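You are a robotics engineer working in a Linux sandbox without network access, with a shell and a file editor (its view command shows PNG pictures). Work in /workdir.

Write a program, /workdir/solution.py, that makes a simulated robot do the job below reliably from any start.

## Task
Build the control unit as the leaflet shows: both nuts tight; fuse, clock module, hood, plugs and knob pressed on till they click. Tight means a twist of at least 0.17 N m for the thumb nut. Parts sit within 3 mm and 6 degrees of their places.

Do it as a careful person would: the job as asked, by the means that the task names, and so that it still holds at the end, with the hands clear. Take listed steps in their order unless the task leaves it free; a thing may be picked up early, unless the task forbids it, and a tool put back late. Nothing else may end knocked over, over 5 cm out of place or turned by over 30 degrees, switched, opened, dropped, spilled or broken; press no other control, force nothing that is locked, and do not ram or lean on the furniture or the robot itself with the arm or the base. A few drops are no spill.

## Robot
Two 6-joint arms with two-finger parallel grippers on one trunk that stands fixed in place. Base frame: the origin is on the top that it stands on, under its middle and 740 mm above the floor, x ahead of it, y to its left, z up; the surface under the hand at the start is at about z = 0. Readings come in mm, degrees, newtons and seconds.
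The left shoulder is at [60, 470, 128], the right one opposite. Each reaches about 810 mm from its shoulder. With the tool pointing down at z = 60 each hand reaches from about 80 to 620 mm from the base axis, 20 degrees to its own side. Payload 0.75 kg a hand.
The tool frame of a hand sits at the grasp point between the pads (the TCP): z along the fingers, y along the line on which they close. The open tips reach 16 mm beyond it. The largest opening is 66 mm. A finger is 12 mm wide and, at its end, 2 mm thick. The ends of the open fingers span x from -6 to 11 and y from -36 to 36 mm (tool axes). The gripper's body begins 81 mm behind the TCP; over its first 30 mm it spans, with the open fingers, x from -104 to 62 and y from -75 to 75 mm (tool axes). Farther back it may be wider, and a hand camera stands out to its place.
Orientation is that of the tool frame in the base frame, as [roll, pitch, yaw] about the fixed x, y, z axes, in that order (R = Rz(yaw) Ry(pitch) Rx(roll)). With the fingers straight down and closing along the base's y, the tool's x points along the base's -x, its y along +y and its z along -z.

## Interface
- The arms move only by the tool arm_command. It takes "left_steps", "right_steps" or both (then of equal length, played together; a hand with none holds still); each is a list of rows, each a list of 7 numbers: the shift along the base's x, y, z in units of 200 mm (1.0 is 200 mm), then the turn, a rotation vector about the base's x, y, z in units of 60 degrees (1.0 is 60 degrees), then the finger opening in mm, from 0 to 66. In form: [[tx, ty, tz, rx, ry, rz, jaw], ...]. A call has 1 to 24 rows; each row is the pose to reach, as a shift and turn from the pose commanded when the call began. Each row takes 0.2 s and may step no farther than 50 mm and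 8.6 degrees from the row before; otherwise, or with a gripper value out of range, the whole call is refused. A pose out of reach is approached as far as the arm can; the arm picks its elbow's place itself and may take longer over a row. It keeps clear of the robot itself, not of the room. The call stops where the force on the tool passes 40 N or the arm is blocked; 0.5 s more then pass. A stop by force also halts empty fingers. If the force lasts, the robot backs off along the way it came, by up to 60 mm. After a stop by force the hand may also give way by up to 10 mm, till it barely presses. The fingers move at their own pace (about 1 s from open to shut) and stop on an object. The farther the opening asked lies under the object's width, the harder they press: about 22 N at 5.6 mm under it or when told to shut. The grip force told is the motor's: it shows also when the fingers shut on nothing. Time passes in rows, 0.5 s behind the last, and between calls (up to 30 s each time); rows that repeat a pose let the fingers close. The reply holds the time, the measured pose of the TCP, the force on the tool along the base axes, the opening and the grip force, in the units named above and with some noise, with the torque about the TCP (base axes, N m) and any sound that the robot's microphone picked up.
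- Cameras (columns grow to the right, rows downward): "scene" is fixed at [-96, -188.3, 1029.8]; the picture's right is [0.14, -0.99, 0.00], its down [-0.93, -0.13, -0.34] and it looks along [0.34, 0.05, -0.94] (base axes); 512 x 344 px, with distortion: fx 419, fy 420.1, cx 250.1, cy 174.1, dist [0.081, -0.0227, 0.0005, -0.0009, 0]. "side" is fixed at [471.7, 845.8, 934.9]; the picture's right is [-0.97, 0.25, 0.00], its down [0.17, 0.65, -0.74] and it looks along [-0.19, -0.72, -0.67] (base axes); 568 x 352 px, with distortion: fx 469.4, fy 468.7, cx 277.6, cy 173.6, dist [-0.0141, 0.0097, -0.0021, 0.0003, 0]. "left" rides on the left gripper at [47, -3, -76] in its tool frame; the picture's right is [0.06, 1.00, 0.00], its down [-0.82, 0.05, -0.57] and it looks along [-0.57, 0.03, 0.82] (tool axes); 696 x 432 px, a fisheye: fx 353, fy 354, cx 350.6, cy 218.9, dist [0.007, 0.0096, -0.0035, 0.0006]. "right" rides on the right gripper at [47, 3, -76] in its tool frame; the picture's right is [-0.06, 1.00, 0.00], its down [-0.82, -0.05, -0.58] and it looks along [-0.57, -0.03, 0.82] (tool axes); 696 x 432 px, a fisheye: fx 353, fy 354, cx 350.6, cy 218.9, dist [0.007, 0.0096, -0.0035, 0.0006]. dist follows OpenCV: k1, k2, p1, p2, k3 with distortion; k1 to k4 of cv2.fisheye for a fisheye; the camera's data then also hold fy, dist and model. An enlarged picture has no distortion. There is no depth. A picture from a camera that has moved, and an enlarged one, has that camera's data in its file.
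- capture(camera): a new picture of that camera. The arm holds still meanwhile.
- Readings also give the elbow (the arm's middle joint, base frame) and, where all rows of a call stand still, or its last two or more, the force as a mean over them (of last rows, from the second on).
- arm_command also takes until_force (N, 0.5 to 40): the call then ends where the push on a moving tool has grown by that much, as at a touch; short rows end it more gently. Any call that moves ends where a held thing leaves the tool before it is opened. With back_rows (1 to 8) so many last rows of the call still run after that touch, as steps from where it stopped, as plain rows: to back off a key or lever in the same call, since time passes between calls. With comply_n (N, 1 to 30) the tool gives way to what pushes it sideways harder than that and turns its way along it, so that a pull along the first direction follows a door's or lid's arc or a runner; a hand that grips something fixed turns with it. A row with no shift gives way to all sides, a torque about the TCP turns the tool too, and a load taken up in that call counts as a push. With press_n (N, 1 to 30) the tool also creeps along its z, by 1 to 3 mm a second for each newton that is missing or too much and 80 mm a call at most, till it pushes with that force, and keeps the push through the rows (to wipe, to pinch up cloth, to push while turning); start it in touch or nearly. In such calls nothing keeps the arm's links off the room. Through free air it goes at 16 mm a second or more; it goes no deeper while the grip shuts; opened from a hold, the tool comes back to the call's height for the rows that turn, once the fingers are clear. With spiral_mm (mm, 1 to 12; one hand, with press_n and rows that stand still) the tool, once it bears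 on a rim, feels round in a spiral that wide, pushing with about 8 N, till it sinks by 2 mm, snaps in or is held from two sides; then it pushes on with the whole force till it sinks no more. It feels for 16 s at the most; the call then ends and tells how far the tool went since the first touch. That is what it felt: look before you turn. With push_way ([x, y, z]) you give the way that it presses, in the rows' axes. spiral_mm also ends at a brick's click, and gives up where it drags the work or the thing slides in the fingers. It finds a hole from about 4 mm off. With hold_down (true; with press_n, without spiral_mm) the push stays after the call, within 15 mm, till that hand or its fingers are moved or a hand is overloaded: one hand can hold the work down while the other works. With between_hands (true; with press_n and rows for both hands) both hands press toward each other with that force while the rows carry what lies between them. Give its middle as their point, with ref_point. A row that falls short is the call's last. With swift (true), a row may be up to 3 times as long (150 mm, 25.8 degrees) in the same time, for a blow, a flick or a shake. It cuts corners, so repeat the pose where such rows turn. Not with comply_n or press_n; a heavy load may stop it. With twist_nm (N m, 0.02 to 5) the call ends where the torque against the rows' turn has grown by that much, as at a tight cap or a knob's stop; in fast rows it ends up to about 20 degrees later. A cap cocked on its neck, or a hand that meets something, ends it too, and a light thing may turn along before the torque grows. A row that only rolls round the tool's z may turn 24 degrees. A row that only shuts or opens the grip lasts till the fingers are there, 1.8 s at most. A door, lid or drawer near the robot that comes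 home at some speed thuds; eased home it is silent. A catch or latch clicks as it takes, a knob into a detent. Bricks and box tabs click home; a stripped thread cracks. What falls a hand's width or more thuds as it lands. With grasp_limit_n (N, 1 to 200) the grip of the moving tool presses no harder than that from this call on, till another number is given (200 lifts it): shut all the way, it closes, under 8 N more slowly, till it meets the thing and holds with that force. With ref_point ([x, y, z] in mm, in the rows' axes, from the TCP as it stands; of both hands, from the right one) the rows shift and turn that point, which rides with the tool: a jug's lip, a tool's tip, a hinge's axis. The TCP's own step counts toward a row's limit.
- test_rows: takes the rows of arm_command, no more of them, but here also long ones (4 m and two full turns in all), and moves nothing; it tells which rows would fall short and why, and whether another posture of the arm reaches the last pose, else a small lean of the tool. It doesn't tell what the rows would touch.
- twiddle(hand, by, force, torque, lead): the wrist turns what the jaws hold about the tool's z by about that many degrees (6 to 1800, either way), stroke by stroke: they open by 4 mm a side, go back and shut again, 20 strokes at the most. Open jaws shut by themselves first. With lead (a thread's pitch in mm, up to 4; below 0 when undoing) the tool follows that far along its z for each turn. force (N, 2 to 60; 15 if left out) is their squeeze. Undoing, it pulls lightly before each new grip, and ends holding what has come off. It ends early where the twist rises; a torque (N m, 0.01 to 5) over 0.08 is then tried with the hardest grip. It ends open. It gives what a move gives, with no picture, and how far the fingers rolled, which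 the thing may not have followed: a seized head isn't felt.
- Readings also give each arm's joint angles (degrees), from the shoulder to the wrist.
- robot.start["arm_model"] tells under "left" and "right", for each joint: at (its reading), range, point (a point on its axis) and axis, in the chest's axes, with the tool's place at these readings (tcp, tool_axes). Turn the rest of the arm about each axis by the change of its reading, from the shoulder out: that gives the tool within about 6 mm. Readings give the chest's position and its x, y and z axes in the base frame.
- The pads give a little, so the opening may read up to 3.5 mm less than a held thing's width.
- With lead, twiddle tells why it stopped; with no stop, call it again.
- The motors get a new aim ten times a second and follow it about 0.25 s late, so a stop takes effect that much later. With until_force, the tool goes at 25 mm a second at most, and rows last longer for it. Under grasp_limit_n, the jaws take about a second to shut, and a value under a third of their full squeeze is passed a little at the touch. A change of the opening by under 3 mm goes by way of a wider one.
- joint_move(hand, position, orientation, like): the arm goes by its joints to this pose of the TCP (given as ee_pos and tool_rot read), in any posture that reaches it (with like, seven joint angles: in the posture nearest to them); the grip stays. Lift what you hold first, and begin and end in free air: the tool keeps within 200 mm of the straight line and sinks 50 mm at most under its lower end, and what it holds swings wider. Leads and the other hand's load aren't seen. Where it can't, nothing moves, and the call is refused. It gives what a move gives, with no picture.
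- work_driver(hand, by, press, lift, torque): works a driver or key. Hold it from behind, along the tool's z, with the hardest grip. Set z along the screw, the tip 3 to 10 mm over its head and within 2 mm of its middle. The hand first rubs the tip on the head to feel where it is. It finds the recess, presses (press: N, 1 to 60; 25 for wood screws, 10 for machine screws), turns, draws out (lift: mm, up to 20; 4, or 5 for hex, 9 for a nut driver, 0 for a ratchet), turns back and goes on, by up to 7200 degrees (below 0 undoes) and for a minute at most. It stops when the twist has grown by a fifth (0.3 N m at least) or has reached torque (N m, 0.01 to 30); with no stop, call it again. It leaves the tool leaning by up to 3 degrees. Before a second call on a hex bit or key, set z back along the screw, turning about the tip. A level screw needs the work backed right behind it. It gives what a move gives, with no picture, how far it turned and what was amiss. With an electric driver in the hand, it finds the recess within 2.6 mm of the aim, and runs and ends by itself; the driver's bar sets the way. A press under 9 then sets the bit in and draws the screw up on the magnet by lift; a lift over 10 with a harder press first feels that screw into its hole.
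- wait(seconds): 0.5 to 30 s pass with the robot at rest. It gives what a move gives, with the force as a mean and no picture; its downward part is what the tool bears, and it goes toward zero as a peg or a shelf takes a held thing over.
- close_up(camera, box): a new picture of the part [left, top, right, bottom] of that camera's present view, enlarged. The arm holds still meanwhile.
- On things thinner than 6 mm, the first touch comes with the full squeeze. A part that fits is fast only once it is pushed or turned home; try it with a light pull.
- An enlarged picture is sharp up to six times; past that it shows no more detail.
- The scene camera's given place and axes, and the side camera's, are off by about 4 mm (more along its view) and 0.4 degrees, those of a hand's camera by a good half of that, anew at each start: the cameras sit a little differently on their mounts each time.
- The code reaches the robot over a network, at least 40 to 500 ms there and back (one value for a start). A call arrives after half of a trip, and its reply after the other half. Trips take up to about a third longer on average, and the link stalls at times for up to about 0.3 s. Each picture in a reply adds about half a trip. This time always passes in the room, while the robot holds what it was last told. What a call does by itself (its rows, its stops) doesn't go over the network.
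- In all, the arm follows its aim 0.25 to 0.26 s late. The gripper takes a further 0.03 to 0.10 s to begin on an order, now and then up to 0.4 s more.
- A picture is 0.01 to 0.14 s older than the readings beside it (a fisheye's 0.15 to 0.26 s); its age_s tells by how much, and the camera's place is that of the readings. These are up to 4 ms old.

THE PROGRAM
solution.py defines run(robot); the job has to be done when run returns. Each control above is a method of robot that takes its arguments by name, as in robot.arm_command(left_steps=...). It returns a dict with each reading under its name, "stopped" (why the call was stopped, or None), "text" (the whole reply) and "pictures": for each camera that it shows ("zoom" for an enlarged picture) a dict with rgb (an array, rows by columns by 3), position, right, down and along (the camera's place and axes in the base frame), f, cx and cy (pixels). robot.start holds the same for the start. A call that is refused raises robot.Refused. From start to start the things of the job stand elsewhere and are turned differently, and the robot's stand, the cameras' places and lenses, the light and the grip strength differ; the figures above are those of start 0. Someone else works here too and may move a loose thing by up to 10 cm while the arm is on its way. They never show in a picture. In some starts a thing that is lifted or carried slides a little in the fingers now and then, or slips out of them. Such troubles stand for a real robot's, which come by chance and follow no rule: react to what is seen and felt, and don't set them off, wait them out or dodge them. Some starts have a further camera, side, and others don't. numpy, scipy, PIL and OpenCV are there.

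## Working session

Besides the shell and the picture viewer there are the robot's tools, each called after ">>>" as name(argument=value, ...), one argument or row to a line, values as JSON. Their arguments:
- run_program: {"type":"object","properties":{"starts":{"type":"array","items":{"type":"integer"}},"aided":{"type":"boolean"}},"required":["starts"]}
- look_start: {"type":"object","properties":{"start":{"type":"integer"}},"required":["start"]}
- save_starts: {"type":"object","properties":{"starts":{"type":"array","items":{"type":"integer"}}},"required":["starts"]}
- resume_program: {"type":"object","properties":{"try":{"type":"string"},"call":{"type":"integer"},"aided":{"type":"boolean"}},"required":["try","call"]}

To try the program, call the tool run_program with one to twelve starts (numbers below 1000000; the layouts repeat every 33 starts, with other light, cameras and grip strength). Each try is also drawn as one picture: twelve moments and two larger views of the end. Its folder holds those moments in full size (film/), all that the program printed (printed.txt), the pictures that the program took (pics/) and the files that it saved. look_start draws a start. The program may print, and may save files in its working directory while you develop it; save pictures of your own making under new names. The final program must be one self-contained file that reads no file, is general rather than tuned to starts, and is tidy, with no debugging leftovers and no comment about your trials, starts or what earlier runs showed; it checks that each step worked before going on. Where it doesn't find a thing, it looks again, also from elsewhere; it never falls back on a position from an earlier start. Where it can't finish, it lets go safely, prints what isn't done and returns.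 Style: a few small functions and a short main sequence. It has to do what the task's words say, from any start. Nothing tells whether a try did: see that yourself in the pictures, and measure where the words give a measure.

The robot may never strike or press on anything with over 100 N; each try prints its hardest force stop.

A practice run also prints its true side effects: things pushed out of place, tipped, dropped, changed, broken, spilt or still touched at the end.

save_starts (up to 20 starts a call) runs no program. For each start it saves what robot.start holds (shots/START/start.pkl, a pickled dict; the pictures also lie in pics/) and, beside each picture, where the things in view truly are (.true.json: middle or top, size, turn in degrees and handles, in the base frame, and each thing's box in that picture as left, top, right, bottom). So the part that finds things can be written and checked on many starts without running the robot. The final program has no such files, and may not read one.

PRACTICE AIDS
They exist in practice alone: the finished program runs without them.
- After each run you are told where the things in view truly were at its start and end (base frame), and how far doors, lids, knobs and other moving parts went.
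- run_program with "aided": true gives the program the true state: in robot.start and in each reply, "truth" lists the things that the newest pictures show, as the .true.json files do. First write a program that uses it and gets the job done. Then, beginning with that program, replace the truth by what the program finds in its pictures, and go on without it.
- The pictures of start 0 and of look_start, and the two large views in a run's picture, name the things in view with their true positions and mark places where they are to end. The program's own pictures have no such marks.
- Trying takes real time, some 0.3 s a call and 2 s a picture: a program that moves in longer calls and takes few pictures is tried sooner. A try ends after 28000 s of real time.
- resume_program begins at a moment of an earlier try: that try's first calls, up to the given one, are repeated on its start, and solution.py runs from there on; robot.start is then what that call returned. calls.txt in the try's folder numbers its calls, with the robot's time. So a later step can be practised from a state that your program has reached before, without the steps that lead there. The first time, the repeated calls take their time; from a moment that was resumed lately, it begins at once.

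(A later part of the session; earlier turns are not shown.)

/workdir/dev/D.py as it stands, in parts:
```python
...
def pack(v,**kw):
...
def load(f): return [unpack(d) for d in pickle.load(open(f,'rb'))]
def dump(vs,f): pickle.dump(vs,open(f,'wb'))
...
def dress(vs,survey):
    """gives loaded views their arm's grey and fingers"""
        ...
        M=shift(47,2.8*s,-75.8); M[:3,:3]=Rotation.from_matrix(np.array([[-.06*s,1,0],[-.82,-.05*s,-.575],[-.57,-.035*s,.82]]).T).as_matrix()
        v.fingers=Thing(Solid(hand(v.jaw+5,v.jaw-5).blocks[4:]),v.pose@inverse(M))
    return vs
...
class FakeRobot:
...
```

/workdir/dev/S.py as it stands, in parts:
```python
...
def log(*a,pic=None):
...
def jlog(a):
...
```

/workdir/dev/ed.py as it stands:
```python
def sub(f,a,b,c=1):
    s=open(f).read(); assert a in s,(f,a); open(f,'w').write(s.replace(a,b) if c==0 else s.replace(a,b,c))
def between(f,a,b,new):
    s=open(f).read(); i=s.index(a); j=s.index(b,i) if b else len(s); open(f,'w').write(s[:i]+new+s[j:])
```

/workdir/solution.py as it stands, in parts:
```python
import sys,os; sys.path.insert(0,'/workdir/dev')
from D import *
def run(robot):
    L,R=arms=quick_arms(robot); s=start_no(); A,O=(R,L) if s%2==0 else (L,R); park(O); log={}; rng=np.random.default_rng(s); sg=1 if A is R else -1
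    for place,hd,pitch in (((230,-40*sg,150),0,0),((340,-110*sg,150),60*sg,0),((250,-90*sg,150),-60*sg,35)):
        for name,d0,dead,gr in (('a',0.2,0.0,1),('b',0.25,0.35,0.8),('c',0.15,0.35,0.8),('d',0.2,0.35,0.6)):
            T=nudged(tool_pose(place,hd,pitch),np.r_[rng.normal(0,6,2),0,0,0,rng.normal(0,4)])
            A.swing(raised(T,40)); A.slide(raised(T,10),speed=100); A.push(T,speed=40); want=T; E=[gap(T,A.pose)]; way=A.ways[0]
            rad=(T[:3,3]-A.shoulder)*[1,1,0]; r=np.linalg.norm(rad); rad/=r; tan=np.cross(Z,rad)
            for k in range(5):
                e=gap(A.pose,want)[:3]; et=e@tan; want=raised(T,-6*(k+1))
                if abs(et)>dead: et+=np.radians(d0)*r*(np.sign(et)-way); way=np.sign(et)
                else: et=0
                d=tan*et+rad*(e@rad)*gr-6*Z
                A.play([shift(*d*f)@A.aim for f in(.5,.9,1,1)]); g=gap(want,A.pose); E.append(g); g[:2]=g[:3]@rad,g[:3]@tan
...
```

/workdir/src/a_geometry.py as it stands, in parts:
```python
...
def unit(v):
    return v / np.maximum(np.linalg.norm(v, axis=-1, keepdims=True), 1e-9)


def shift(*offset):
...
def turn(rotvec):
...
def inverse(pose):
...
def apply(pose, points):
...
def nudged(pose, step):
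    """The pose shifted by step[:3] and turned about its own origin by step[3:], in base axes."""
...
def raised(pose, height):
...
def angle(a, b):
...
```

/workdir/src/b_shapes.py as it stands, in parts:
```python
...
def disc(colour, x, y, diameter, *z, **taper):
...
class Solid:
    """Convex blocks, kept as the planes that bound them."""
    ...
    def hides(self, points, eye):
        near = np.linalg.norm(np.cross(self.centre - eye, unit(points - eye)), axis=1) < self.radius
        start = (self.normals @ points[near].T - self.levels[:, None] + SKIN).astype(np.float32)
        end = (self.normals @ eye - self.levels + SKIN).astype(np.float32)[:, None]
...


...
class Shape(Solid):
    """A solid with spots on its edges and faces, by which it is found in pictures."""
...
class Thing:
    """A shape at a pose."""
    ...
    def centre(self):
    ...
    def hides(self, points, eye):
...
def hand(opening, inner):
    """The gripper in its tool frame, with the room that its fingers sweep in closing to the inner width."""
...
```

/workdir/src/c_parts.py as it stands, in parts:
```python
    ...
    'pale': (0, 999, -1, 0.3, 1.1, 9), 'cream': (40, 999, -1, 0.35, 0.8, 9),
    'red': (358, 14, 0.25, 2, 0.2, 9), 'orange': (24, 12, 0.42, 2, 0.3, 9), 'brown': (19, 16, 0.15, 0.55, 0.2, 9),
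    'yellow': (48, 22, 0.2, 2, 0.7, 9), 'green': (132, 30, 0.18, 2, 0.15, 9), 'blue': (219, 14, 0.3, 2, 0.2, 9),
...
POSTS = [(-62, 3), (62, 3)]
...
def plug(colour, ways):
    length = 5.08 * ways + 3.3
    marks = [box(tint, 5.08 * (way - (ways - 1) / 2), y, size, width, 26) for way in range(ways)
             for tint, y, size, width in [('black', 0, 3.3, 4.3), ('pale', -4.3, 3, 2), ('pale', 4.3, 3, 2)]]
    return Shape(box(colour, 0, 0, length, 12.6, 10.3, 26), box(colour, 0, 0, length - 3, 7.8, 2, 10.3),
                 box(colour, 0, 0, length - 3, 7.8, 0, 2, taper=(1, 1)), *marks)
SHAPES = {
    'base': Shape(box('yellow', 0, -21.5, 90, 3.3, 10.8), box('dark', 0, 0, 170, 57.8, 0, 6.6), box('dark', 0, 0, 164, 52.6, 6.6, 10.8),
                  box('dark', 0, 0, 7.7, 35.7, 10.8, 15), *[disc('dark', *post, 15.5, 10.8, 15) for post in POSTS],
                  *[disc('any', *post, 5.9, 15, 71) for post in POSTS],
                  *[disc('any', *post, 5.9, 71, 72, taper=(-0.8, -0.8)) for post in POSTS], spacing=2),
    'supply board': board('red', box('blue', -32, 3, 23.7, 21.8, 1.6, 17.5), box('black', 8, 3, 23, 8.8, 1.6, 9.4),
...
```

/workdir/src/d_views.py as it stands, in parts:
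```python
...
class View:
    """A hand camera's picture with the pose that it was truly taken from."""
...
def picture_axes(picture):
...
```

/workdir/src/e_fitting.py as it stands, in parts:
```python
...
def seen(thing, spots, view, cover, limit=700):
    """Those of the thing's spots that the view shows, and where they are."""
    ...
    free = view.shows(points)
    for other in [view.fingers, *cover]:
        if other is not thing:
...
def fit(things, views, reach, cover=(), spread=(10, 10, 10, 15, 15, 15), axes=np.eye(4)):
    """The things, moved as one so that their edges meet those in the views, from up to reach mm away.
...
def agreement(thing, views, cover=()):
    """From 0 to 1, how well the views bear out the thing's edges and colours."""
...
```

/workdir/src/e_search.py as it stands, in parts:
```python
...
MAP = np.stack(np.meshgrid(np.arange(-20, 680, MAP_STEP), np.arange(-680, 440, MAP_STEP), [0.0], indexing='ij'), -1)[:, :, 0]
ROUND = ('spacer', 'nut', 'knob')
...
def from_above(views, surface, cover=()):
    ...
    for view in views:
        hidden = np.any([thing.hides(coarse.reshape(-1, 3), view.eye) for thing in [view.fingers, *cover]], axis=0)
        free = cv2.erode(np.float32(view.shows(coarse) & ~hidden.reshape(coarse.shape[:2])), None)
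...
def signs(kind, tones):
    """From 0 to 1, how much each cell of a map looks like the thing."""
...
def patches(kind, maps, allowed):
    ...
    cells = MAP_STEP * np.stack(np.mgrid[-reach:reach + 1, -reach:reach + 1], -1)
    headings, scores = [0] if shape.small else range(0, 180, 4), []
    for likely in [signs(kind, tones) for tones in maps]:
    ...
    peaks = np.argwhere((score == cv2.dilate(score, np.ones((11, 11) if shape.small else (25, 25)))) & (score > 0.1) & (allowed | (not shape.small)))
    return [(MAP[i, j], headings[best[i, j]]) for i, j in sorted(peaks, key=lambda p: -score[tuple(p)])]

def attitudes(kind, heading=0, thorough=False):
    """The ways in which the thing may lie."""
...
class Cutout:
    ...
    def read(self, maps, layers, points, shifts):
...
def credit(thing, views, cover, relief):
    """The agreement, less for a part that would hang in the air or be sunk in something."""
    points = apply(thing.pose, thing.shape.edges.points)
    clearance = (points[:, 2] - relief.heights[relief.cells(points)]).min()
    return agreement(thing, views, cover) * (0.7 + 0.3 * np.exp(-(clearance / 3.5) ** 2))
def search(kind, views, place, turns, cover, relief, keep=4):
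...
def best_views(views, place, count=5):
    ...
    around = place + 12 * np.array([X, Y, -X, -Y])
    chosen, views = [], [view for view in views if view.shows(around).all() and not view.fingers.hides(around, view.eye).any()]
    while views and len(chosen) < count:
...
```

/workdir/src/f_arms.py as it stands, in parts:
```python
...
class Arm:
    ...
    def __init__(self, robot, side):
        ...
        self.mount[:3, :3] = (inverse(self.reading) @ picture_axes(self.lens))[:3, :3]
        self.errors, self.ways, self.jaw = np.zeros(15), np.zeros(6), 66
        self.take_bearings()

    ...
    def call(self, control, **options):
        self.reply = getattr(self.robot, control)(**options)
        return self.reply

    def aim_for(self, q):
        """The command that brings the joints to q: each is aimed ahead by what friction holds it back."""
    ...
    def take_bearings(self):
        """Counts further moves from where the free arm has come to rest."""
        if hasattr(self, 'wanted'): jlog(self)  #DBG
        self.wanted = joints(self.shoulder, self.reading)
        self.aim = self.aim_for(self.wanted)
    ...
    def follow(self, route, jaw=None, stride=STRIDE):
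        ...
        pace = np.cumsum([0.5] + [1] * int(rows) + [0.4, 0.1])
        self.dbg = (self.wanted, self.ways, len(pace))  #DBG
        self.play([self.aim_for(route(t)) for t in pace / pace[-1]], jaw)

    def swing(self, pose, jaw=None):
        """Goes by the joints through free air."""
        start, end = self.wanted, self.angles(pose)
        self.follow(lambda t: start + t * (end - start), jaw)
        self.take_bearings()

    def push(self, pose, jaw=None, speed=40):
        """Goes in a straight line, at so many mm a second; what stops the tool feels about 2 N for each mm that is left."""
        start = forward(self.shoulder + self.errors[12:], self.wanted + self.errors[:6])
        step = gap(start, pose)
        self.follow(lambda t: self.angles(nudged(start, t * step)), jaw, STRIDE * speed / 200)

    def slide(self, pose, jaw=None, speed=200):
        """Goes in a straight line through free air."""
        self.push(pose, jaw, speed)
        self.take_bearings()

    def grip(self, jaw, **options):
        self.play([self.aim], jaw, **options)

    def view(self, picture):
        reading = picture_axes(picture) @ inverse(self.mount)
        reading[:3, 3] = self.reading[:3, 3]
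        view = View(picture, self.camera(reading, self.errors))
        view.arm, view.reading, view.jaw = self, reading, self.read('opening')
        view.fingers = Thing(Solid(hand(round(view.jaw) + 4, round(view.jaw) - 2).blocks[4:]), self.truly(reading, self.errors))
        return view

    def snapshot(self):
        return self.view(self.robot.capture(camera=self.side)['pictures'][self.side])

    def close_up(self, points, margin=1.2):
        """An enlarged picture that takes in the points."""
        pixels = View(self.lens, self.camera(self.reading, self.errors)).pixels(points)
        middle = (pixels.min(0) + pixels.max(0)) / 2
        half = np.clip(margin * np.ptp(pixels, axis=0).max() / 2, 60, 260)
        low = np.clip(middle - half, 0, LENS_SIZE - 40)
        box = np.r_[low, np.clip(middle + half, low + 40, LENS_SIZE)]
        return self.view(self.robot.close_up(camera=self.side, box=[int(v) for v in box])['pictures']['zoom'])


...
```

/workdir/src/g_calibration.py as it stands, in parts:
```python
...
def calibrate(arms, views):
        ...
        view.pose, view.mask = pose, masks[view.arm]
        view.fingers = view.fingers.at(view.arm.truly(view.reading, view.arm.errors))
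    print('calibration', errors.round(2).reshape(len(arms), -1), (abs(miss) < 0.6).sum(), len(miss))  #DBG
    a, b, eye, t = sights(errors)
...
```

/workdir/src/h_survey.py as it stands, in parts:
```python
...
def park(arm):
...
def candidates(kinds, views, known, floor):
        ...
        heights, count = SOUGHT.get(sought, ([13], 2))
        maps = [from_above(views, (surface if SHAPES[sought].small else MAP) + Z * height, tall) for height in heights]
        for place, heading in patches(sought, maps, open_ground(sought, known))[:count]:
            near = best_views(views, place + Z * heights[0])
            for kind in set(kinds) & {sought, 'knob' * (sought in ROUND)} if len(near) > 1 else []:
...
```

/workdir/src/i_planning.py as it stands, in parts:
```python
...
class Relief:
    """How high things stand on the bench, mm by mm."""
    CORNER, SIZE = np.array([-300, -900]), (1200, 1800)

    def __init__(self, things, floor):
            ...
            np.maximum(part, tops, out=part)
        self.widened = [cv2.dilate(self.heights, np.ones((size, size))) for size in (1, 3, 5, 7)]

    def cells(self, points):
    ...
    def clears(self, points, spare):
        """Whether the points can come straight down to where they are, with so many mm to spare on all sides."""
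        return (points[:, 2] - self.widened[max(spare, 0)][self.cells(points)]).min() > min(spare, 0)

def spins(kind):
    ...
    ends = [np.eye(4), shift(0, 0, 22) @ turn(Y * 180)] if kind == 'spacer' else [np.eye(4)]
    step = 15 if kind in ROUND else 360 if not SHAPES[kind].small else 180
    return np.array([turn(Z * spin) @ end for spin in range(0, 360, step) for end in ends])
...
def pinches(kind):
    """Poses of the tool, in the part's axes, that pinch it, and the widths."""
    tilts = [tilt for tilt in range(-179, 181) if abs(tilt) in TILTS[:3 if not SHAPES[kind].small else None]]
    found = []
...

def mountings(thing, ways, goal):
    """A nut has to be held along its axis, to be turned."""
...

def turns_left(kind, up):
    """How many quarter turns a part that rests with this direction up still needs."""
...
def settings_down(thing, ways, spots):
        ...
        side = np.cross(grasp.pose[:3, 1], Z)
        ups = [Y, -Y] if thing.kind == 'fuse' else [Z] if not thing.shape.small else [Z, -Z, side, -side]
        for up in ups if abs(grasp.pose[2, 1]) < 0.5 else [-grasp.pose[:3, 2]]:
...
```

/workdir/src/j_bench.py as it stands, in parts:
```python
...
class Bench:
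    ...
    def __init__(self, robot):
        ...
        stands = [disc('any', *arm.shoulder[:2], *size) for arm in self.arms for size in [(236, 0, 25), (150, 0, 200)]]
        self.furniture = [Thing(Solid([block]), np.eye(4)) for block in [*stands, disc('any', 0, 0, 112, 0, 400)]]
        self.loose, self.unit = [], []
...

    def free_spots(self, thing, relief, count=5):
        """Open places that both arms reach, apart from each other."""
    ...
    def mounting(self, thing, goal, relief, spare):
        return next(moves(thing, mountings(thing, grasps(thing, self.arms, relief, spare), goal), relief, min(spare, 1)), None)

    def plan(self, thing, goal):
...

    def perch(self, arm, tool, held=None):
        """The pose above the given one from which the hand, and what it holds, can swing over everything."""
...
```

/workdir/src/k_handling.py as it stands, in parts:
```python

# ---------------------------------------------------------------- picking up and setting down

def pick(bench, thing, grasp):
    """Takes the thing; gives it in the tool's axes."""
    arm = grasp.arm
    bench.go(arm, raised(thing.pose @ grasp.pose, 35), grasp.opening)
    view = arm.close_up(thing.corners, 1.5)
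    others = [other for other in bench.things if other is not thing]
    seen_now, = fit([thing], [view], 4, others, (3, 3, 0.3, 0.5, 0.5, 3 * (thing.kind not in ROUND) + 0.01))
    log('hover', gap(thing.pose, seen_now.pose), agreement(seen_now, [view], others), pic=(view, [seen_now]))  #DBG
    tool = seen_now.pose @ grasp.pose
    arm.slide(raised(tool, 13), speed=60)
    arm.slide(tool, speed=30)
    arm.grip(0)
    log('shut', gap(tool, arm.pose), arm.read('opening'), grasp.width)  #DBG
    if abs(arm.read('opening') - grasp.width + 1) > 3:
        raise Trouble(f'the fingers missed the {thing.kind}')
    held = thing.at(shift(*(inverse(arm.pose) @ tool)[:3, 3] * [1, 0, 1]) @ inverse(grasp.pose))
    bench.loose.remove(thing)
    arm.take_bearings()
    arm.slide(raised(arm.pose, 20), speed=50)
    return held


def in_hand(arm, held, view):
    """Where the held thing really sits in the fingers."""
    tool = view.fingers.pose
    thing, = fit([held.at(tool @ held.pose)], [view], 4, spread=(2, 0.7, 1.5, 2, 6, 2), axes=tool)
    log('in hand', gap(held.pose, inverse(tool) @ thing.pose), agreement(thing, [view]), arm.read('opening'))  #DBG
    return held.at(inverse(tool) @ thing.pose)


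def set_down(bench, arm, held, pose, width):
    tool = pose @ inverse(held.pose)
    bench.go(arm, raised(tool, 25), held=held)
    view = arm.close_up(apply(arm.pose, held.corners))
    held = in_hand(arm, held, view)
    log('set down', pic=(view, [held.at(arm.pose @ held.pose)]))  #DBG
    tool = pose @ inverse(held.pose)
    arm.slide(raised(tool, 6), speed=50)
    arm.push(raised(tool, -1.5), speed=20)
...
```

View /workdir/pics/m1.png

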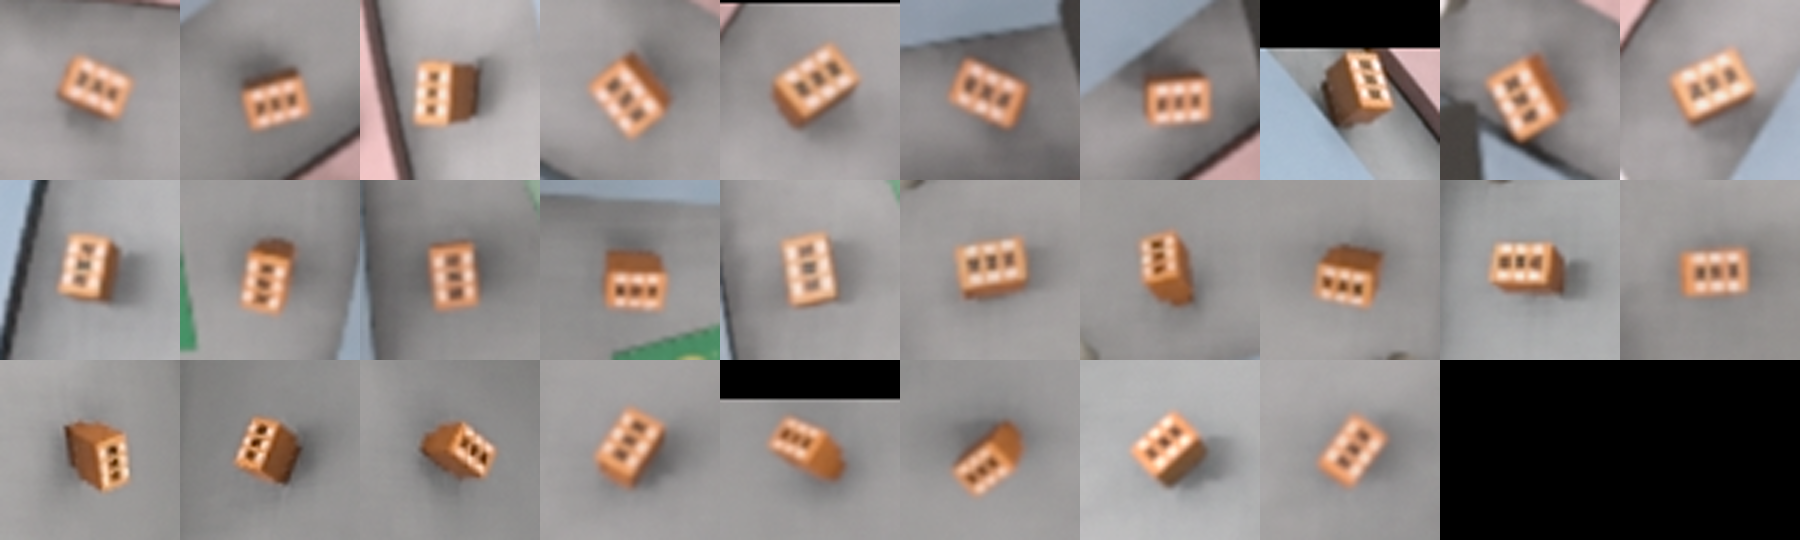

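```bash
cd /workdir; python3 - <<'EOF'
import sys; sys.path.insert(0,'dev')
from ed import *
f='src/c_parts.py'
between(f,"    marks = [","    return Shape(box(colour, 0, 0, length, 12.6","""    marks = [box('any', 5.08 * (way - (ways - 1) / 2), 0, 3.3, 4.3, 26) for way in range(ways)]
""")
sub(f,"'orange': (24, 12, 0.42,","'orange': (24, 12, 0.38,")
f='src/e_search.py'
sub(f,'''"""The agreement, less for a part that would hang in the air or be sunk in something."""''','''"""The agreement, less for a small part that would hang in the air or be sunk in something."""''')
sub(f,"clearance = (points[:, 2] - relief.heights[relief.cells(points)]).min()","clearance = (points[:, 2] - relief.heights[relief.cells(points)]).min() * thing.shape.small")
sub(f,"for thing in [view.fingers, *cover]]","for thing in [*view.cover, *cover]]")
sub(f,"not view.fingers.hides(around, view.eye).any()]","not view.cover[0].hides(around, view.eye).any()]")
sub('src/e_fitting.py',"for other in [view.fingers, *cover]:","for other in [*view.cover, *cover]:")
sub('src/g_calibration.py',"        view.fingers = view.fingers.at(view.arm.truly(view.reading, view.arm.errors))\n","        view.cover = [view.cover[0].at(view.arm.truly(view.reading, view.arm.errors))]\n")
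sub('dev/D.py',"v.fingers=Thing(Solid(hand(v.jaw+5,v.jaw-5).blocks[4:]),v.pose@inverse(M))","v.cover=[Thing(Solid(hand(v.jaw+5,v.jaw-5).blocks[4:]),v.pose@inverse(M))]")
f='src/f_arms.py'
sub(f,"self.errors, self.ways, self.jaw = np.zeros(15), np.zeros(6), 66","self.errors, self.ways, self.jaw = np.zeros(15), np.zeros(6), 66\n        self.held = self.grey = None  # the thing in the fingers, in the tool's axes; the bench's colour in this camera")
sub(f,"""        self.reply = getattr(self.robot, control)(**options)
""","""        self.reply = getattr(self.robot, control)(**options)
        self.clicks += self.reply['text'].count('snap')
        heard(self)  #DBG
""")
sub(f,"self.errors, self.ways, self.jaw = np.zeros(15), np.zeros(6), 66","self.errors, self.ways, self.jaw, self.clicks = np.zeros(15), np.zeros(6), 66, 0")
sub(f,"        if hasattr(self, 'wanted'): jlog(self)  #DBG\n","")
sub(f,"        self.dbg = (self.wanted, self.ways, len(pace))  #DBG\n","")
sub(f,"""        self.play([self.aim_for(route(t)) for t in pace / pace[-1]], jaw)
""","""        self.play([self.aim_for(route(t)) for t in pace / pace[-1]], jaw)
        self.take_bearings()
""")
between(f,"    def swing(","    def snapshot(",'''    def swing(self, pose, jaw=None):
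        """Goes by the joints through free air."""
        start, end = self.wanted, self.angles(pose)
        self.follow(lambda t: start + t * (end - start), jaw)

    def slide(self, pose, jaw=None, speed=200):
        """Goes in a straight line through free air, at so many mm a second."""
        start = self.pose
        self.follow(lambda t: self.angles(nudged(start, t * gap(start, pose))), jaw, STRIDE * speed / 200)

    def shove(self, step, spin=0, speed=40):
        """Moves the aim on from where it is. What stops the tool feels about 2 N for each mm that is left."""
        pace = np.cumsum([0.5] + [1] * int(np.linalg.norm(step) / speed / 0.2) + [0.4, 0.1, 0])
        self.play([nudged(self.aim, t * np.r_[step, spin * Z]) for t in pace / pace[-1]])

    def creep(self, pose, steps):
        """Comes down to the pose in short steps, each making up for the last; gives how far aside it ends."""
        held = self.held or Thing(SHAPES['spacer'], shift(*PAD))
        outward = (pose[:3, 3] - self.shoulder) * [1, 1, 0]
        sideways = np.cross(Z, unit(outward))
        for left in range(steps, -1, -1):
            miss = gap(self.pose @ held.pose, pose @ held.pose)
            if left:
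                spin = -self.past_friction(5, -miss[5], np.degrees(0.3 / held.shape.radius), 1)
                step = miss[:3] - np.cross(np.radians(miss[5]) * (spin != 0) * Z, self.pose[:3, :3] @ held.pose[:3, 3])
                aside = self.past_friction(0, step @ sideways, 0.35, np.radians(np.linalg.norm(outward)))
                self.shove(aside * sideways + 0.6 * (step @ unit(outward)) * unit(outward) + Z * step[2] / left, spin, speed=80)
            log('  creep', miss, np.array([miss[:3] @ unit(outward), miss[:3] @ sideways]))  #DBG
        return np.linalg.norm(miss[:2]) + np.radians(abs(miss[5])) * held.shape.radius * 0.75

    def past_friction(self, joint, miss, tolerance, scale):
        """The shift of aim that makes up for a miss; the scale is what one degree of the joint does."""
        if abs(miss) < tolerance:
            return 0
        before, self.ways[joint] = self.ways[joint], np.sign(miss)
        return miss + scale * FRICTION[joint] * (self.ways[joint] - before)

    def grip(self, jaw, **options):
        self.play([self.aim], jaw, **options)
        self.take_bearings()

    def view(self, picture):
        reading = picture_axes(picture) @ inverse(self.mount)
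        reading[:3, 3] = self.reading[:3, 3]
        view, opening = View(picture, self.camera(reading, self.errors)), round(self.read('opening'))
        view.arm, view.reading, view.tool = self, reading, self.truly(reading, self.errors)
        view.jaw = opening  #DBG
        view.cover = [Thing(Solid(hand(opening + 4, opening - 2).blocks[4:]), view.tool)]
        view.cover += [self.held.at(view.tool @ self.held.pose)] if self.held else []
        return view

''')
f='src/i_planning.py'
between(f,"def mountings(","def turns_left(","")
sub(f,"    step = 15 if kind in ROUND else 360 if not SHAPES[kind].small else 180","    step = 15 if kind in ROUND else 180 if SHAPES[kind].small else 360")
sub(f,"TILTS[:3 if not SHAPES[kind].small else None]","TILTS[:None if SHAPES[kind].small else 3]")
sub(f,"[Z] if not thing.shape.small else [Z, -Z, side, -side]","[Z, -Z, side, -side] if thing.shape.small else [Z]")
sub(f,"        self.widened = [cv2.dilate(self.heights, np.ones((size, size))) for size in (1, 3, 5, 7)]\n","        self.widened = functools.cache(lambda spare, heights=self.heights: cv2.dilate(heights, np.ones((2 * spare + 1,) * 2)))\n")
sub(f,"self.widened[max(spare, 0)][","self.widened(max(spare, 0))[")
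sub(f,"np.array([-300, -900]), (1200, 1800)","np.array([-200, -800]), (1000, 1650)")
f='src/h_survey.py'
sub(f,"(surface if SHAPES[sought].small else MAP) + Z * height","(surface if SHAPES[sought].small else MAP + Z * floor) + Z * height")
sub(f,"near = best_views(views, place + Z * heights[0])","near = best_views(views, place + Z * (floor + heights[0]))")
f='src/j_bench.py'
between(f,"        self.furniture = ","    def free_spots(",'''        self.fixed = [Thing(Solid([block]), np.eye(4)) for block in [*stands, disc('any', 0, 0, 112, 0, 400)]]
        self.furniture, self.loose, self.unit = [], [], [Thing(SHAPES['base'], np.eye(4), 'base')]
        self.floor, self.busy = 0, None

    def things(self, but=None):
        return [thing for thing in self.fixed + self.furniture + self.loose + self.unit if thing is not but]

    def relief(self, but=None):
        return Relief(self.things(but), self.floor)

    def survey(self, parts):
        """Looks over the whole bench for the furniture, the unit and these parts."""
        self.make_way()
        views = survey(self.arms)
        if self.arms[0].grey is None:
            self.fixed += leaflets(calibrate(self.arms, views))
            for arm in self.arms:
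                arm.grey = bench_grey([view for view in views if view.arm is arm])
        dump_views(views)  #DBG
        self.furniture = take_stock(views, ['tray', 'foam'], self.fixed, self.floor)
        top = [thing for thing in self.unit if not thing.shape.small][-1]
        found = take_stock(views, [top.kind], self.fixed + self.furniture, self.floor + top.pose[2, 3] - self.unit[0].pose[2, 3])
        if not found:
            raise Trouble('the unit is not to be seen')
        self.unit = [thing.at(found[0].pose @ inverse(top.pose) @ thing.pose) for thing in self.unit]
        self.floor = self.unit[0].pose[2, 3]
        found = take_stock(views, sorted(parts, key=lambda kind: kind != 'hood') + ['rack'], self.fixed + self.furniture + self.unit, self.floor)
        self.furniture += [thing for thing in found if thing.kind == 'rack']
        self.loose = [thing for thing in found if thing.kind != 'rack']
        log('survey', self.floor, *['%s:%.2f' % (t.kind[:4], t.dbg[0]) for t in self.furniture + self.loose])  #DBG

''')
sub(f,"""        return next(moves(thing, mountings(thing, grasps(thing, self.arms, relief, spare), goal), relief, min(spare, 1)), None)
""","""        options = [(grasp, goal @ spins(thing.kind), 0) for grasp in grasps(thing, self.arms, relief, spare)]
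        return next(moves(thing, options, relief, min(spare, 1)), None)
""")
between(f,"    def perch(",None,'''    def make_way(self, arm=None):
        """Parks the arm that was last at work, unless it is this one."""
        if self.busy not in (arm, None):
            lift(self.busy)
            park(self.busy)
        self.busy = arm

    def go(self, arm, pose, jaw=None):
        """Up, across and down to the pose."""
        self.make_way(arm)
        lift(arm)
        arm.swing(perch(arm, pose), jaw)
        if not np.allclose(perch(arm, pose), pose):
            arm.slide(pose)

    def look(self, arm, points, tool=None, jaw=None):
        """Enlarged pictures of the points from two sides, with the hand turned about as the given tool."""
        middle, size, views = (points.min(0) + points.max(0)) / 2, np.ptp(points, axis=0).max(), []
        height = max(TRAVEL_HEIGHT + 18, points[:, 2].max() + 0.5 * size)
        start = arm.wanted if tool is None else arm.angles(tool)
        for side in (45, -45):
            poses = np.array([tool_pose([*middle[:2], height], heading, pitch) @ shift(10, side, 0)
                              for heading in range(0, 360, 15) for pitch in (0, -12, 12)])
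            self.go(arm, handiest(arm, poses, start), jaw)
            views.append(arm.close_up(points, 1.2 + 25 / size))
        return views

    def examine(self, thing, grasp):
        """Finds a loose part again from close by."""
        views = self.look(grasp.arm, thing.corners, thing.pose @ grasp.pose, grasp.opening)
        cover, relief = self.things(thing), self.relief(thing)
        fitted, = fit([thing], views, 8, cover)
        found = [(credit(fitted, views, cover, relief), fitted)]
        if thing.shape.small:
            place = np.r_[fitted.centre[:2], max(self.floor, fitted.corners[:, 2].min() - 8)]
            found.append(search(thing.kind, views, place, attitudes(thing.kind, thorough=True), cover, relief))
        score, fitted = max(found, key=lambda pair: pair[0])
        fitted, = fit([fitted], views, 2, cover)
        log('examine', grasp.arm.side, gap(thing.pose, fitted.pose), 'tilt', angle(fitted.pose[:3, 2], Z), *[q for q, _ in found], pic=(views[1], [fitted]))  #DBG
        if score < 0.22:
            raise Trouble(f'the {thing.kind} is not where it was')
        self.loose[self.loose.index(thing)] = fitted
        return fitted


def handiest(arm, poses, start):
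    q = arm.angles(poses)
    return poses[np.argmin(lean(poses) + np.maximum(8 - reach_margin(arm, q), 0) + abs(q - start).max(1) / 40)]


def perch(arm, tool):
    """The pose above the given one from which the hand, and what it holds, can swing over everything."""
    outward = np.cross(Z, unit((tool[:3, 3] - arm.shoulder) * [1, 1, 0]))
    corners = np.vstack([hand(66, 66).corners] + ([arm.held.corners] if arm.held else []))
    poses = [nudged(tool, np.r_[0, 0, 0, tilt * outward]) for tilt in (0, 10, -10, 20, -20, 30)]
    poses = np.array([raised(pose, max(TRAVEL_HEIGHT - apply(pose, corners)[:, 2].min(), 0)) for pose in poses])
    return poses[np.argmax(np.minimum(reach_margin(arm, arm.angles(poses)), 2))]


def lift(arm):
    if strides(arm.pose, perch(arm, arm.pose), STRIDE) > 0.2:
        arm.slide(perch(arm, arm.pose))
''')
open('src/k_handling.py','w').write('''

# ---------------------------------------------------------------- picking up and setting down

def pick(bench, thing, grasp):
    """Takes a loose part, after a last look at it from just above."""
    arm, cover = grasp.arm, bench.things(thing)
    bench.go(arm, raised(thing.pose @ grasp.pose, 35), grasp.opening)
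    view = arm.close_up(thing.corners, 1.5)
    fitted, = fit([thing], [view], 4, cover, (3, 3, 0.1, 0.3, 0.3, 0.01 if thing.kind in ROUND else 3))
    log('hover', gap(thing.pose, fitted.pose), agreement(fitted, [view], cover), 'tilt', angle(-(thing.pose @ grasp.pose)[:3, 2], Z), grasp.pose[:3, 3], pic=(view, [fitted]))  #DBG
    if agreement(fitted, [view], cover) < 0.1:
        raise Trouble(f'the {thing.kind} is not where it was')
    tool = fitted.pose @ grasp.pose
    arm.slide(raised(tool, 20), speed=80)
    arm.creep(tool, 2)
    arm.grip(0)
    log('shut', gap(tool, arm.pose), arm.read('opening'), grasp.width)  #DBG
    if abs(arm.read('opening') - grasp.width + 1) > 3:
        raise Trouble(f'the fingers missed the {thing.kind}')
    arm.held = thing.at(shift(*(inverse(arm.pose) @ tool)[:3, 3] * [1, 0, 1]) @ inverse(grasp.pose))
    bench.loose.remove(thing)
    arm.slide(raised(arm.pose, 20), speed=50)


def look_in_hand(arm, points=()):
    """Sees how the held part sits in the fingers, in a picture that also takes in the points."""
    view = arm.close_up(np.vstack([apply(arm.pose, arm.held.corners), *points]), 1.4)
    expected = view.cover.pop()
    reach = 4 if expected.shape.small else 8
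    thing, = fit([expected], [view], reach, spread=(2, 0.7, 1.5, 2, 6, 2), axes=view.tool)
    tight, = fit([expected], [view], reach, spread=(2, 0.7, 0.05, 2, 6, 2), axes=view.tool)  #DBG
    log('in hand', *[gap(inverse(view.tool) @ shift(*expected.centre) @ expected.pose @ shift(*-expected.centre) * 0 + inverse(view.tool) @ expected.pose @ shift(*expected.shape.centre), inverse(view.tool) @ t.pose @ shift(*t.shape.centre)) for t in (thing, tight)], agreement(thing, [view]), agreement(tight, [view]), arm.read('opening'), pic=(view, [thing]))  #DBG
    if agreement(thing, [view]) < 0.08:
        raise Trouble(f'the {thing.kind} is not in the fingers as it was')
    arm.held = thing.at(inverse(view.tool) @ thing.pose)
    view.cover.append(thing)
    return view


def let_go(arm):
    """Opens the fingers a little and rises; gives the part as it was left."""
    thing, arm.held = arm.held.at(arm.pose @ arm.held.pose), None
    arm.grip(arm.read('opening') + 8)
    arm.slide(raised(arm.pose, 25), speed=60)
    return thing


def set_down(bench, arm, pose):
    bench.go(arm, raised(pose @ inverse(arm.held.pose), 25))
    look_in_hand(arm)
    tool = pose @ inverse(arm.held.pose)
    arm.creep(raised(tool, 2), 2)
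    arm.shove(-4 * Z, speed=20)
    log('down', gap(tool, arm.pose))  #DBG
    bench.loose.append(let_go(arm).at(pose))
    return bench.loose[-1]


def fetch(bench, kind, place):
    """Picks up such a part, setting it down and grasping it anew till it is held so that it can be mounted.

    Gives the arm, and the place turned as the part will sit there.
    """
    parts = [thing for thing in bench.loose if thing.kind == kind]
    if not parts:
        raise Trouble(f'no {kind} is to be seen')
    thing, goal = min(parts, key=lambda part: np.linalg.norm(part.centre - bench.unit[0].centre)), bench.unit[0].pose @ place
    for _ in range(5):
        thing = bench.examine(thing, bench.plan(thing, goal)[0])
        grasp, pose, final = bench.plan(thing, goal)
        pick(bench, thing, grasp)
        if final:
            return grasp.arm, inverse(bench.unit[0].pose) @ pose
        thing = set_down(bench, grasp.arm, pose)
    raise Trouble(f'the {kind} could not be turned upright')


# ---------------------------------------------------------------- mounting

ON_UNIT = (3, 3, 0.7, 0.2, 0.2, 3)  # how the unit may have shifted on the bench


def seat(bench, kind):
    """That piece of the unit which guides such a part."""
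    boards = [thing for thing in bench.unit if 'board' in thing.kind]
    return boards[-1] if kind in CLICKING and kind != 'hood' else bench.unit[0]


def line_up(bench, arm, place, entry):
    """Brings the held part over its place and measures both; gives the tool's pose with the part at home."""
    def home(pose):
        return pose @ place @ inverse(arm.held.pose)

    tool, small = home(bench.unit[0].pose), arm.held.shape.small
    corners = apply(tool, arm.held.corners)
    height = entry + 22 if small else max(entry + 22, max(thing.corners[:, 2].max() for thing in bench.unit) - corners[:, 2].min() + 12)
    bench.go(arm, shift(*tool[:3, 1] * [1, 1, 0] * (40 if small else 70)) @ perch(arm, raised(tool, height)))
    views = [arm.close_up(np.vstack([thing.corners for thing in bench.unit]))]
    arm.slide(perch(arm, raised(tool, height))) if small else None
    arm.slide(raised(tool, height), speed=100)
    views.append(look_in_hand(arm, [corners]))
    before = bench.unit[0].pose  #DBG
    bench.unit = fit(bench.unit, views, 4, spread=ON_UNIT)
    guide = seat(bench, arm.held.kind)
    fitted, = fit([guide], views, 1.5, [thing for thing in bench.unit if thing is not guide], (0.5, 0.5, 0.1, 0.1, 0.1, 0.3))
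    log('unit', gap(before, bench.unit[0].pose), gap(guide.pose, fitted.pose), agreement(fitted, views, bench.unit[1:] if guide is bench.unit[0] else []), pic=(views[1], [views[1].cover[1], *bench.unit]))  #DBG
    return home(fitted.pose @ inverse(guide.pose) @ bench.unit[0].pose)


def thread_on(bench, arm, place, entry):
    """Gets the held part into its guide, trying anew where it meets the rim; gives the tool's pose at home."""
    for attempt in range(5):
        tool = line_up(bench, arm, place, entry)
        for _ in range(3):
            if arm.creep(raised(tool, entry + 2), 4) < 0.75:
                break
            arm.take_bearings()
            arm.slide(raised(tool, entry + 28), speed=80)
            arm.slide(raised(tool, entry + 20), speed=80)
        arm.shove(Z * (gap(arm.pose, tool)[2] + entry - 5.5), speed=20)
        if not arm.held.shape.small:
            look_in_hand(arm)
        ends = apply(inverse(bench.unit[0].pose @ place) @ arm.pose @ arm.held.pose, np.outer([-0.35, 0.35], X * arm.held.shape.size))
        log('probe', gap(tool, arm.pose), ends[:, 2] - entry, arm.read('contact_force'))  #DBG
        if ends[:, 2].max() < entry - 2.5:
            return tool
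        arm.shove(Z * 4)
        arm.take_bearings()
        arm.slide(raised(arm.pose, 20), speed=50)
    raise Trouble(f'the {arm.held.kind} does not go in')


def mount(bench, arm, place, entry):
    """Lowers the held part to its place and presses it there if it is one that clicks."""
    kind, clicks = arm.held.kind, arm.clicks
    tool = thread_on(bench, arm, place, entry)
    pushed = 5.5 - entry + (3 if kind == 'nut' else 0)
    for depth in (2, 7, 11, 15) if kind in CLICKING else (2,):
        if arm.clicks == clicks:
            arm.shove(Z * (pushed - depth), speed=30)
            pushed = depth
            log('push', depth, gap(tool, arm.pose), arm.read('contact_force'))  #DBG
    arm.shove(Z * max(pushed + gap(tool, arm.pose)[2], 0))
    let_go(arm)
    return arm.clicks > clicks


def press(bench, arm, point):
    """Presses on a point with the shut fingertips till something clicks; tells whether it did."""
    poses = np.array([tool_pose(point, heading) @ shift(-PAD[0], 0, -15.5) for heading in range(0, 360, 15)])
    tool, clicks = handiest(arm, poses, arm.wanted), arm.clicks
    bench.go(arm, raised(tool, 20), 0)
    arm.creep(raised(tool, 2), 2)
    for step in (7, 4, 4):
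        if arm.clicks == clicks:
            arm.shove(-step * Z, speed=20)
            log('press', gap(tool, arm.pose), arm.read('contact_force'))  #DBG
    arm.take_bearings()
    arm.slide(raised(arm.pose, 20), speed=50)
    return arm.clicks > clicks


def inspect(bench, arm, kind, place):
    """Looks at the part on the unit; gives it as it is seen."""
    part = Thing(SHAPES[kind], bench.unit[0].pose @ place, kind)
    views = bench.look(arm, apply(part.pose, part.shape.corners * (3 if part.shape.small else 1)), jaw=66)
    *bench.unit, part = fit([*bench.unit, part], views, 5, spread=ON_UNIT)
    fitted, = fit(fit([part], views, 8, bench.unit), views, 2, bench.unit)
    log('placed', gap(place, inverse(bench.unit[0].pose) @ fitted.pose), agreement(fitted, views, bench.unit), pic=(views[0], [fitted, *bench.unit]))  #DBG
    if agreement(fitted, views, bench.unit) < 0.15:
        raise Trouble(f'the {kind} is not on the unit')
    return fitted
''')
open('src/m_main.py','w').write('''

# ---------------------------------------------------------------- the job

# The leaflet's steps: the part, its place in the axes of the base, and how high above that it enters its guide.
STEPS = [
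    ('supply board', (0, 0, 15), 57), ('fuse', (8, 3, 17.4), 7),
    *[('spacer', (*post, 16.6), 55.4) for post in POSTS], ('logic board', (0, 0, 38.6), 33.4), ('clock module', (4, 3, 41.4), 6.8),
    *[('spacer', (*post, 40.2), 31.8) for post in POSTS], ('display board', (0, 0, 62.2), 9.8),
    *[('nut', (*post, 63.8), 8.2) for post in POSTS], ('hood', (0, 0, 6.6), 14),
    ('green plug', (-15, 14, 71.8), 10.3), ('orange plug', (19, 14, 71.8), 10.3), ('knob', (19, -11, 84.2), 10),
]
CLICKING = ('fuse', 'clock module', 'hood', 'green plug', 'orange plug', 'knob')


def install(bench, kind, place, entry):
    arm, place = fetch(bench, kind, shift(*place))
    clicked = mount(bench, arm, place, entry)
    part = inspect(bench, arm, kind, place)
    if kind in CLICKING and not clicked:
        press(bench, arm, apply(part.pose, [0, 0, part.shape.size[2]]))
        part = inspect(bench, arm, kind, place)
    bench.unit.append(part.at(bench.unit[0].pose @ place))


def recover(bench):
    """Lays down what is held and lifts the hand."""
    arm = bench.busy
    if arm:
        arm.held = None
        arm.grip(arm.read('opening') + 8)
        lift(arm)
''')
open('dev/S.py','a').write('''
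def heard(a):
    for l in a.reply['text'].split('\\n'):
        if 'heard' in l or l.startswith('stopped'): log('   **',l)
def dump_views(views):
    import D
    D.dump([D.pack(v) for v in views],'survey%d.pkl'%len(glob.glob('survey*.pkl')))
''')
open('dev/D.py','a').write('''
class Counted:
    """counts the calls, for checkpoints"""
    def __init__(s,robot,n=0): s.robot,s.n,s.start,s.Refused=robot,n,robot.start,robot.Refused
    def __getattr__(s,name):
        def f(**kw): s.n+=1; return getattr(s.robot,name)(**kw)
        return f
def checkpoint(B,tag):
    r=B.arms[0].robot; strip=lambda ts:[(t.kind or t.shape,t.pose) for t in ts]
    d=dict(n=r.n,arms=[{k:(v if k!='held' or v is None else strip([v])[0]) for k,v in a.__dict__.items() if k!='robot'} for a in B.arms],floor=B.floor,busy=B.busy and B.busy.side,**{k:strip(getattr(B,k)) for k in('fixed','furniture','loose','unit')})
    for a in d['arms']: a['reply']={k:v for k,v in a['reply'].items() if k!='pictures'}
    dump(d,'ck_%s.pkl'%tag); log('checkpoint',tag,'call',r.n,'clock',max(a.reply['clock'] for a in B.arms))
def restore(robot,f):
    d=pickle.load(open(f,'rb')); r=Counted(robot,d['n']) if robot else None; B=Bench.__new__(Bench); B.arms=[]
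    th=lambda k,T:Thing(SHAPES[k],T,k) if isinstance(k,str) else Thing(k,T)
    for x in d['arms']:
        a=Arm.__new__(Arm); a.__dict__.update(x); a.robot=r; a.held=a.held and th(*a.held); B.arms.append(a)
    for k in('fixed','furniture','loose','unit'): setattr(B,k,[th(*x) for x in d[k]])
    B.floor=d['floor']; B.busy={a.side:a for a in B.arms}.get(d['busy']); return B
''')
sub('src/k_handling.py',"inverse(view.tool) @ shift(*expected.centre) @ expected.pose @ shift(*-expected.centre) * 0 + ","")
open('solution.py','w').write('''import sys,os; sys.path.insert(0,'/workdir/dev')
from D import *
def run(robot):
    B=Bench(Counted(robot)); B.survey([s[0] for s in STEPS])
    for i,(kind,place,entry) in enumerate(STEPS):
        log('=====',i,kind); checkpoint(B,i)
        for attempt in range(2):
            try: install(B,kind,place,entry); break
            except Trouble as e:
                log('TROUBLE',e); print(i,e)
                if attempt: return
                recover(B); B.survey([s[0] for s in STEPS[i:]])
        if i==9: checkpoint(B,'nut'); break
''')
EOF
cat > /tmp/t.py <<'EOF'
import sys; sys.path[:0]=['/workdir/dev']
from D import *
import S
s=7
sv=load(f'/workdir/data/survey{s}.pkl'); dress(sv,sv); B=Bench(FakeRobot(s)); B.fixed+=leaflets(pickle.load(open(f'/workdir/data/cloud{s}.pkl','rb')))
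for a in B.arms: a.grey=1; print(bench_grey([v for v in sv if v.side==a.side]),[v.arm.grey for v in sv if v.side==a.side][0])
S.survey=lambda arms:sv; S.dump_views=lambda v:0; S.log=print
B.survey([s[0] for s in STEPS]); print(B.unit[0].pose)
for k,p,e in STEPS:
    t=[t for t in B.loose if t.kind==k][0]; t0=time.time(); g,pose,fin=B.plan(t,B.unit[0].pose@shift(*p)); print(k,g.arm.side,fin,time.time()-t0); B.loose.remove(t); B.unit.append(t.at(B.unit[0].pose@shift(*p)))
import resource; print(resource.getrusage(0).ru_maxrss/1e3)
EOF
time python3 /tmp/t.py
```

```text
[136. 138. 135.] [136. 138. 135.]
[132. 129. 125.] [133. 130. 126.]
survey -2.91022170173468 tray:0.43 foam:0.51 rack:0.48 hood:0.57 supp:0.58 logi:0.50 disp:0.45 spac:0.61 gree:0.57 nut:0.57 cloc:0.52 nut:0.50 fuse:0.49 spac:0.49 knob:0.49 oran:0.48 spac:0.48 spac:0.40
[[  0.    -1.     0.01 283.88]
 [  1.     0.    -0.   -46.32]
 [  0.     0.01   1.    -2.91]
 [  0.     0.     0.     1.  ]]
supply board right True 0.14518475532531738
fuse right False 0.3329501152038574
spacer left True 0.638646125793457
spacer right True 0.20438313484191895
logic board right True 0.10271358489990234
clock module right True 0.17318201065063477
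spacer right True 0.4126765727996826
spacer left True 0.49657654762268066
display board right True 0.06412410736083984
nut left True 0.5086112022399902
nut right True 0.17868494987487793
hood right True 0.053229570388793945
green plug left True 0.1492002010345459
orange plug left True 0.13108396530151367
knob left True 0.3526771068572998
310.728
real	1m34.327s
user	1m27.257s
sys	0m6.816s
```

```bash
cd /workdir; python3 - <<'EOF'
import sys; sys.path.insert(0,'dev')
from ed import *
f='src/e_search.py'
between(f,"    headings, scores = [0]","    peaks = ",'''    score, best = np.zeros((2, *allowed.shape))
    for likely in [np.float32(np.where(allowed, signs(kind, tones), 0.2)) for tones in maps]:
        for heading in [0] if shape.small else range(0, 180, 4):
            outside = np.linalg.norm(cells, axis=2) - half[0] if shape.small else (abs(cells @ turn(Z * heading)[:2, :2]) - half).max(2)
            inner, ring = outside < 0, (outside > 6) & (outside < 12)
            match = cv2.filter2D(likely, -1, np.float32(inner / inner.sum() - ring / ring.sum()))
            score, best = np.maximum(match, score), np.where(match > score, heading, best)
''')
sub(f,"headings[best[i, j]]","best[i, j]")
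EOF
python3 - <<'EOF'
import sys; sys.path[:0]=['/workdir/dev']
from D import *
import cProfile,pstats
s=7
sv=load(f'/workdir/data/survey{s}.pkl'); dress(sv,sv); B=Bench(FakeRobot(s)); B.fixed+=leaflets(pickle.load(open(f'/workdir/data/cloud{s}.pkl','rb')))
for a in B.arms: a.grey=1
import S
S.survey=lambda arms:sv; S.dump_views=lambda v:0; S.log=print
cProfile.run("B.survey([s[0] for s in STEPS])",'/tmp/prof'); pstats.Stats('/tmp/prof').sort_stats('cumtime').print_stats(22)
import resource; print(resource.getrusage(0).ru_maxrss/1e3)
EOF
```

```text
survey -2.91022170173468 tray:0.43 foam:0.51 rack:0.48 hood:0.57 supp:0.58 logi:0.50 disp:0.45 spac:0.61 gree:0.57 nut:0.57 cloc:0.52 nut:0.50 fuse:0.49 spac:0.49 knob:0.49 oran:0.48 spac:0.48 spac:0.40
Mon Dec 21 21:37:40 2026    /tmp/prof

         16363767 function calls (16013035 primitive calls) in 92.848 seconds

   Ordered by: cumulative time
   List reduced from 282 to 22 due to restriction <22>

   ncalls  tottime  percall  cumtime  percall filename:lineno(function)
        1    0.000    0.000   92.874   92.874 {built-in method builtins.exec}
        1    0.000    0.000   92.874   92.874 <string>:1(<module>)
        1    0.000    0.000   92.874   92.874 /workdir/src/j_bench.py:21(survey)
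        3    0.000    0.000   92.874   30.958 /workdir/src/h_survey.py:64(take_stock)
347224/12    0.291    0.000   92.859    7.738 {built-in method builtins.sorted}
       64    0.103    0.002   92.856    1.451 /workdir/src/h_survey.py:50(candidates)
       53    0.973    0.018   61.308    1.157 /workdir/src/e_search.py:107(search)
   104517   11.723    0.000   31.281    0.000 /workdir/src/b_shapes.py:44(hides)
      213    0.362    0.002   26.355    0.124 /workdir/src/e_fitting.py:49(fit)
     4896    1.006    0.000   25.489    0.005 /workdir/src/e_fitting.py:14(seen)
    30672    3.578    0.000   21.519    0.001 /workdir/src/b_shapes.py:96(in_sight)
    73845    0.199    0.000   21.348    0.000 /workdir/src/b_shapes.py:140(hides)
       15    0.605    0.040   14.934    0.996 /workdir/src/e_search.py:20(from_above)
       14    0.526    0.038   14.664    1.047 /workdir/src/e_search.py:42(patches)
      367   13.604    0.037   13.604    0.037 {filter2D}
    15318    3.599    0.000   11.051    0.001 /workdir/src/d_views.py:25(pixels)
   531239   10.678    0.000   10.678    0.000 {method 'reduce' of 'numpy.ufunc' objects}
11186/7666    0.012    0.000   10.570    0.001 {built-in method builtins.max}
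      266    0.001    0.000   10.490    0.039 /workdir/src/e_search.py:134(<genexpr>)
      213    0.009    0.000   10.489    0.049 /workdir/src/e_search.py:100(credit)
      213    0.080    0.000   10.459    0.049 /workdir/src/e_fitting.py:90(agreement)


255.508
```

```bash
cd /workdir; python3 - <<'EOF'
import sys; sys.path.insert(0,'dev')
from ed import *
sub('src/b_shapes.py',"""        near = np.linalg.norm(np.cross(self.centre - eye, unit(points - eye)), axis=1) < self.radius
""","""        rays, to_centre = points - eye, self.centre - eye
        near = (rays @ to_centre) ** 2 > np.einsum('ij,ij->i', rays, rays) * (to_centre @ to_centre - self.radius ** 2)
        if not near.any():
            return near
""")
sub('src/a_geometry.py',"np.maximum(np.linalg.norm(v, axis=-1, keepdims=True), 1e-9)","np.sqrt(np.einsum('...i,...i->...', v, v) + 1e-18)[..., None]")
EOF
python3 -c "
import sys; sys.path[:0]=['/workdir/dev']
from D import *
print(unit(np.array([1.,2,3])),unit(np.ones((2,3))))"
```

```text
[0.27 0.53 0.8 ] [[0.58 0.58 0.58]
 [0.58 0.58 0.58]]
```

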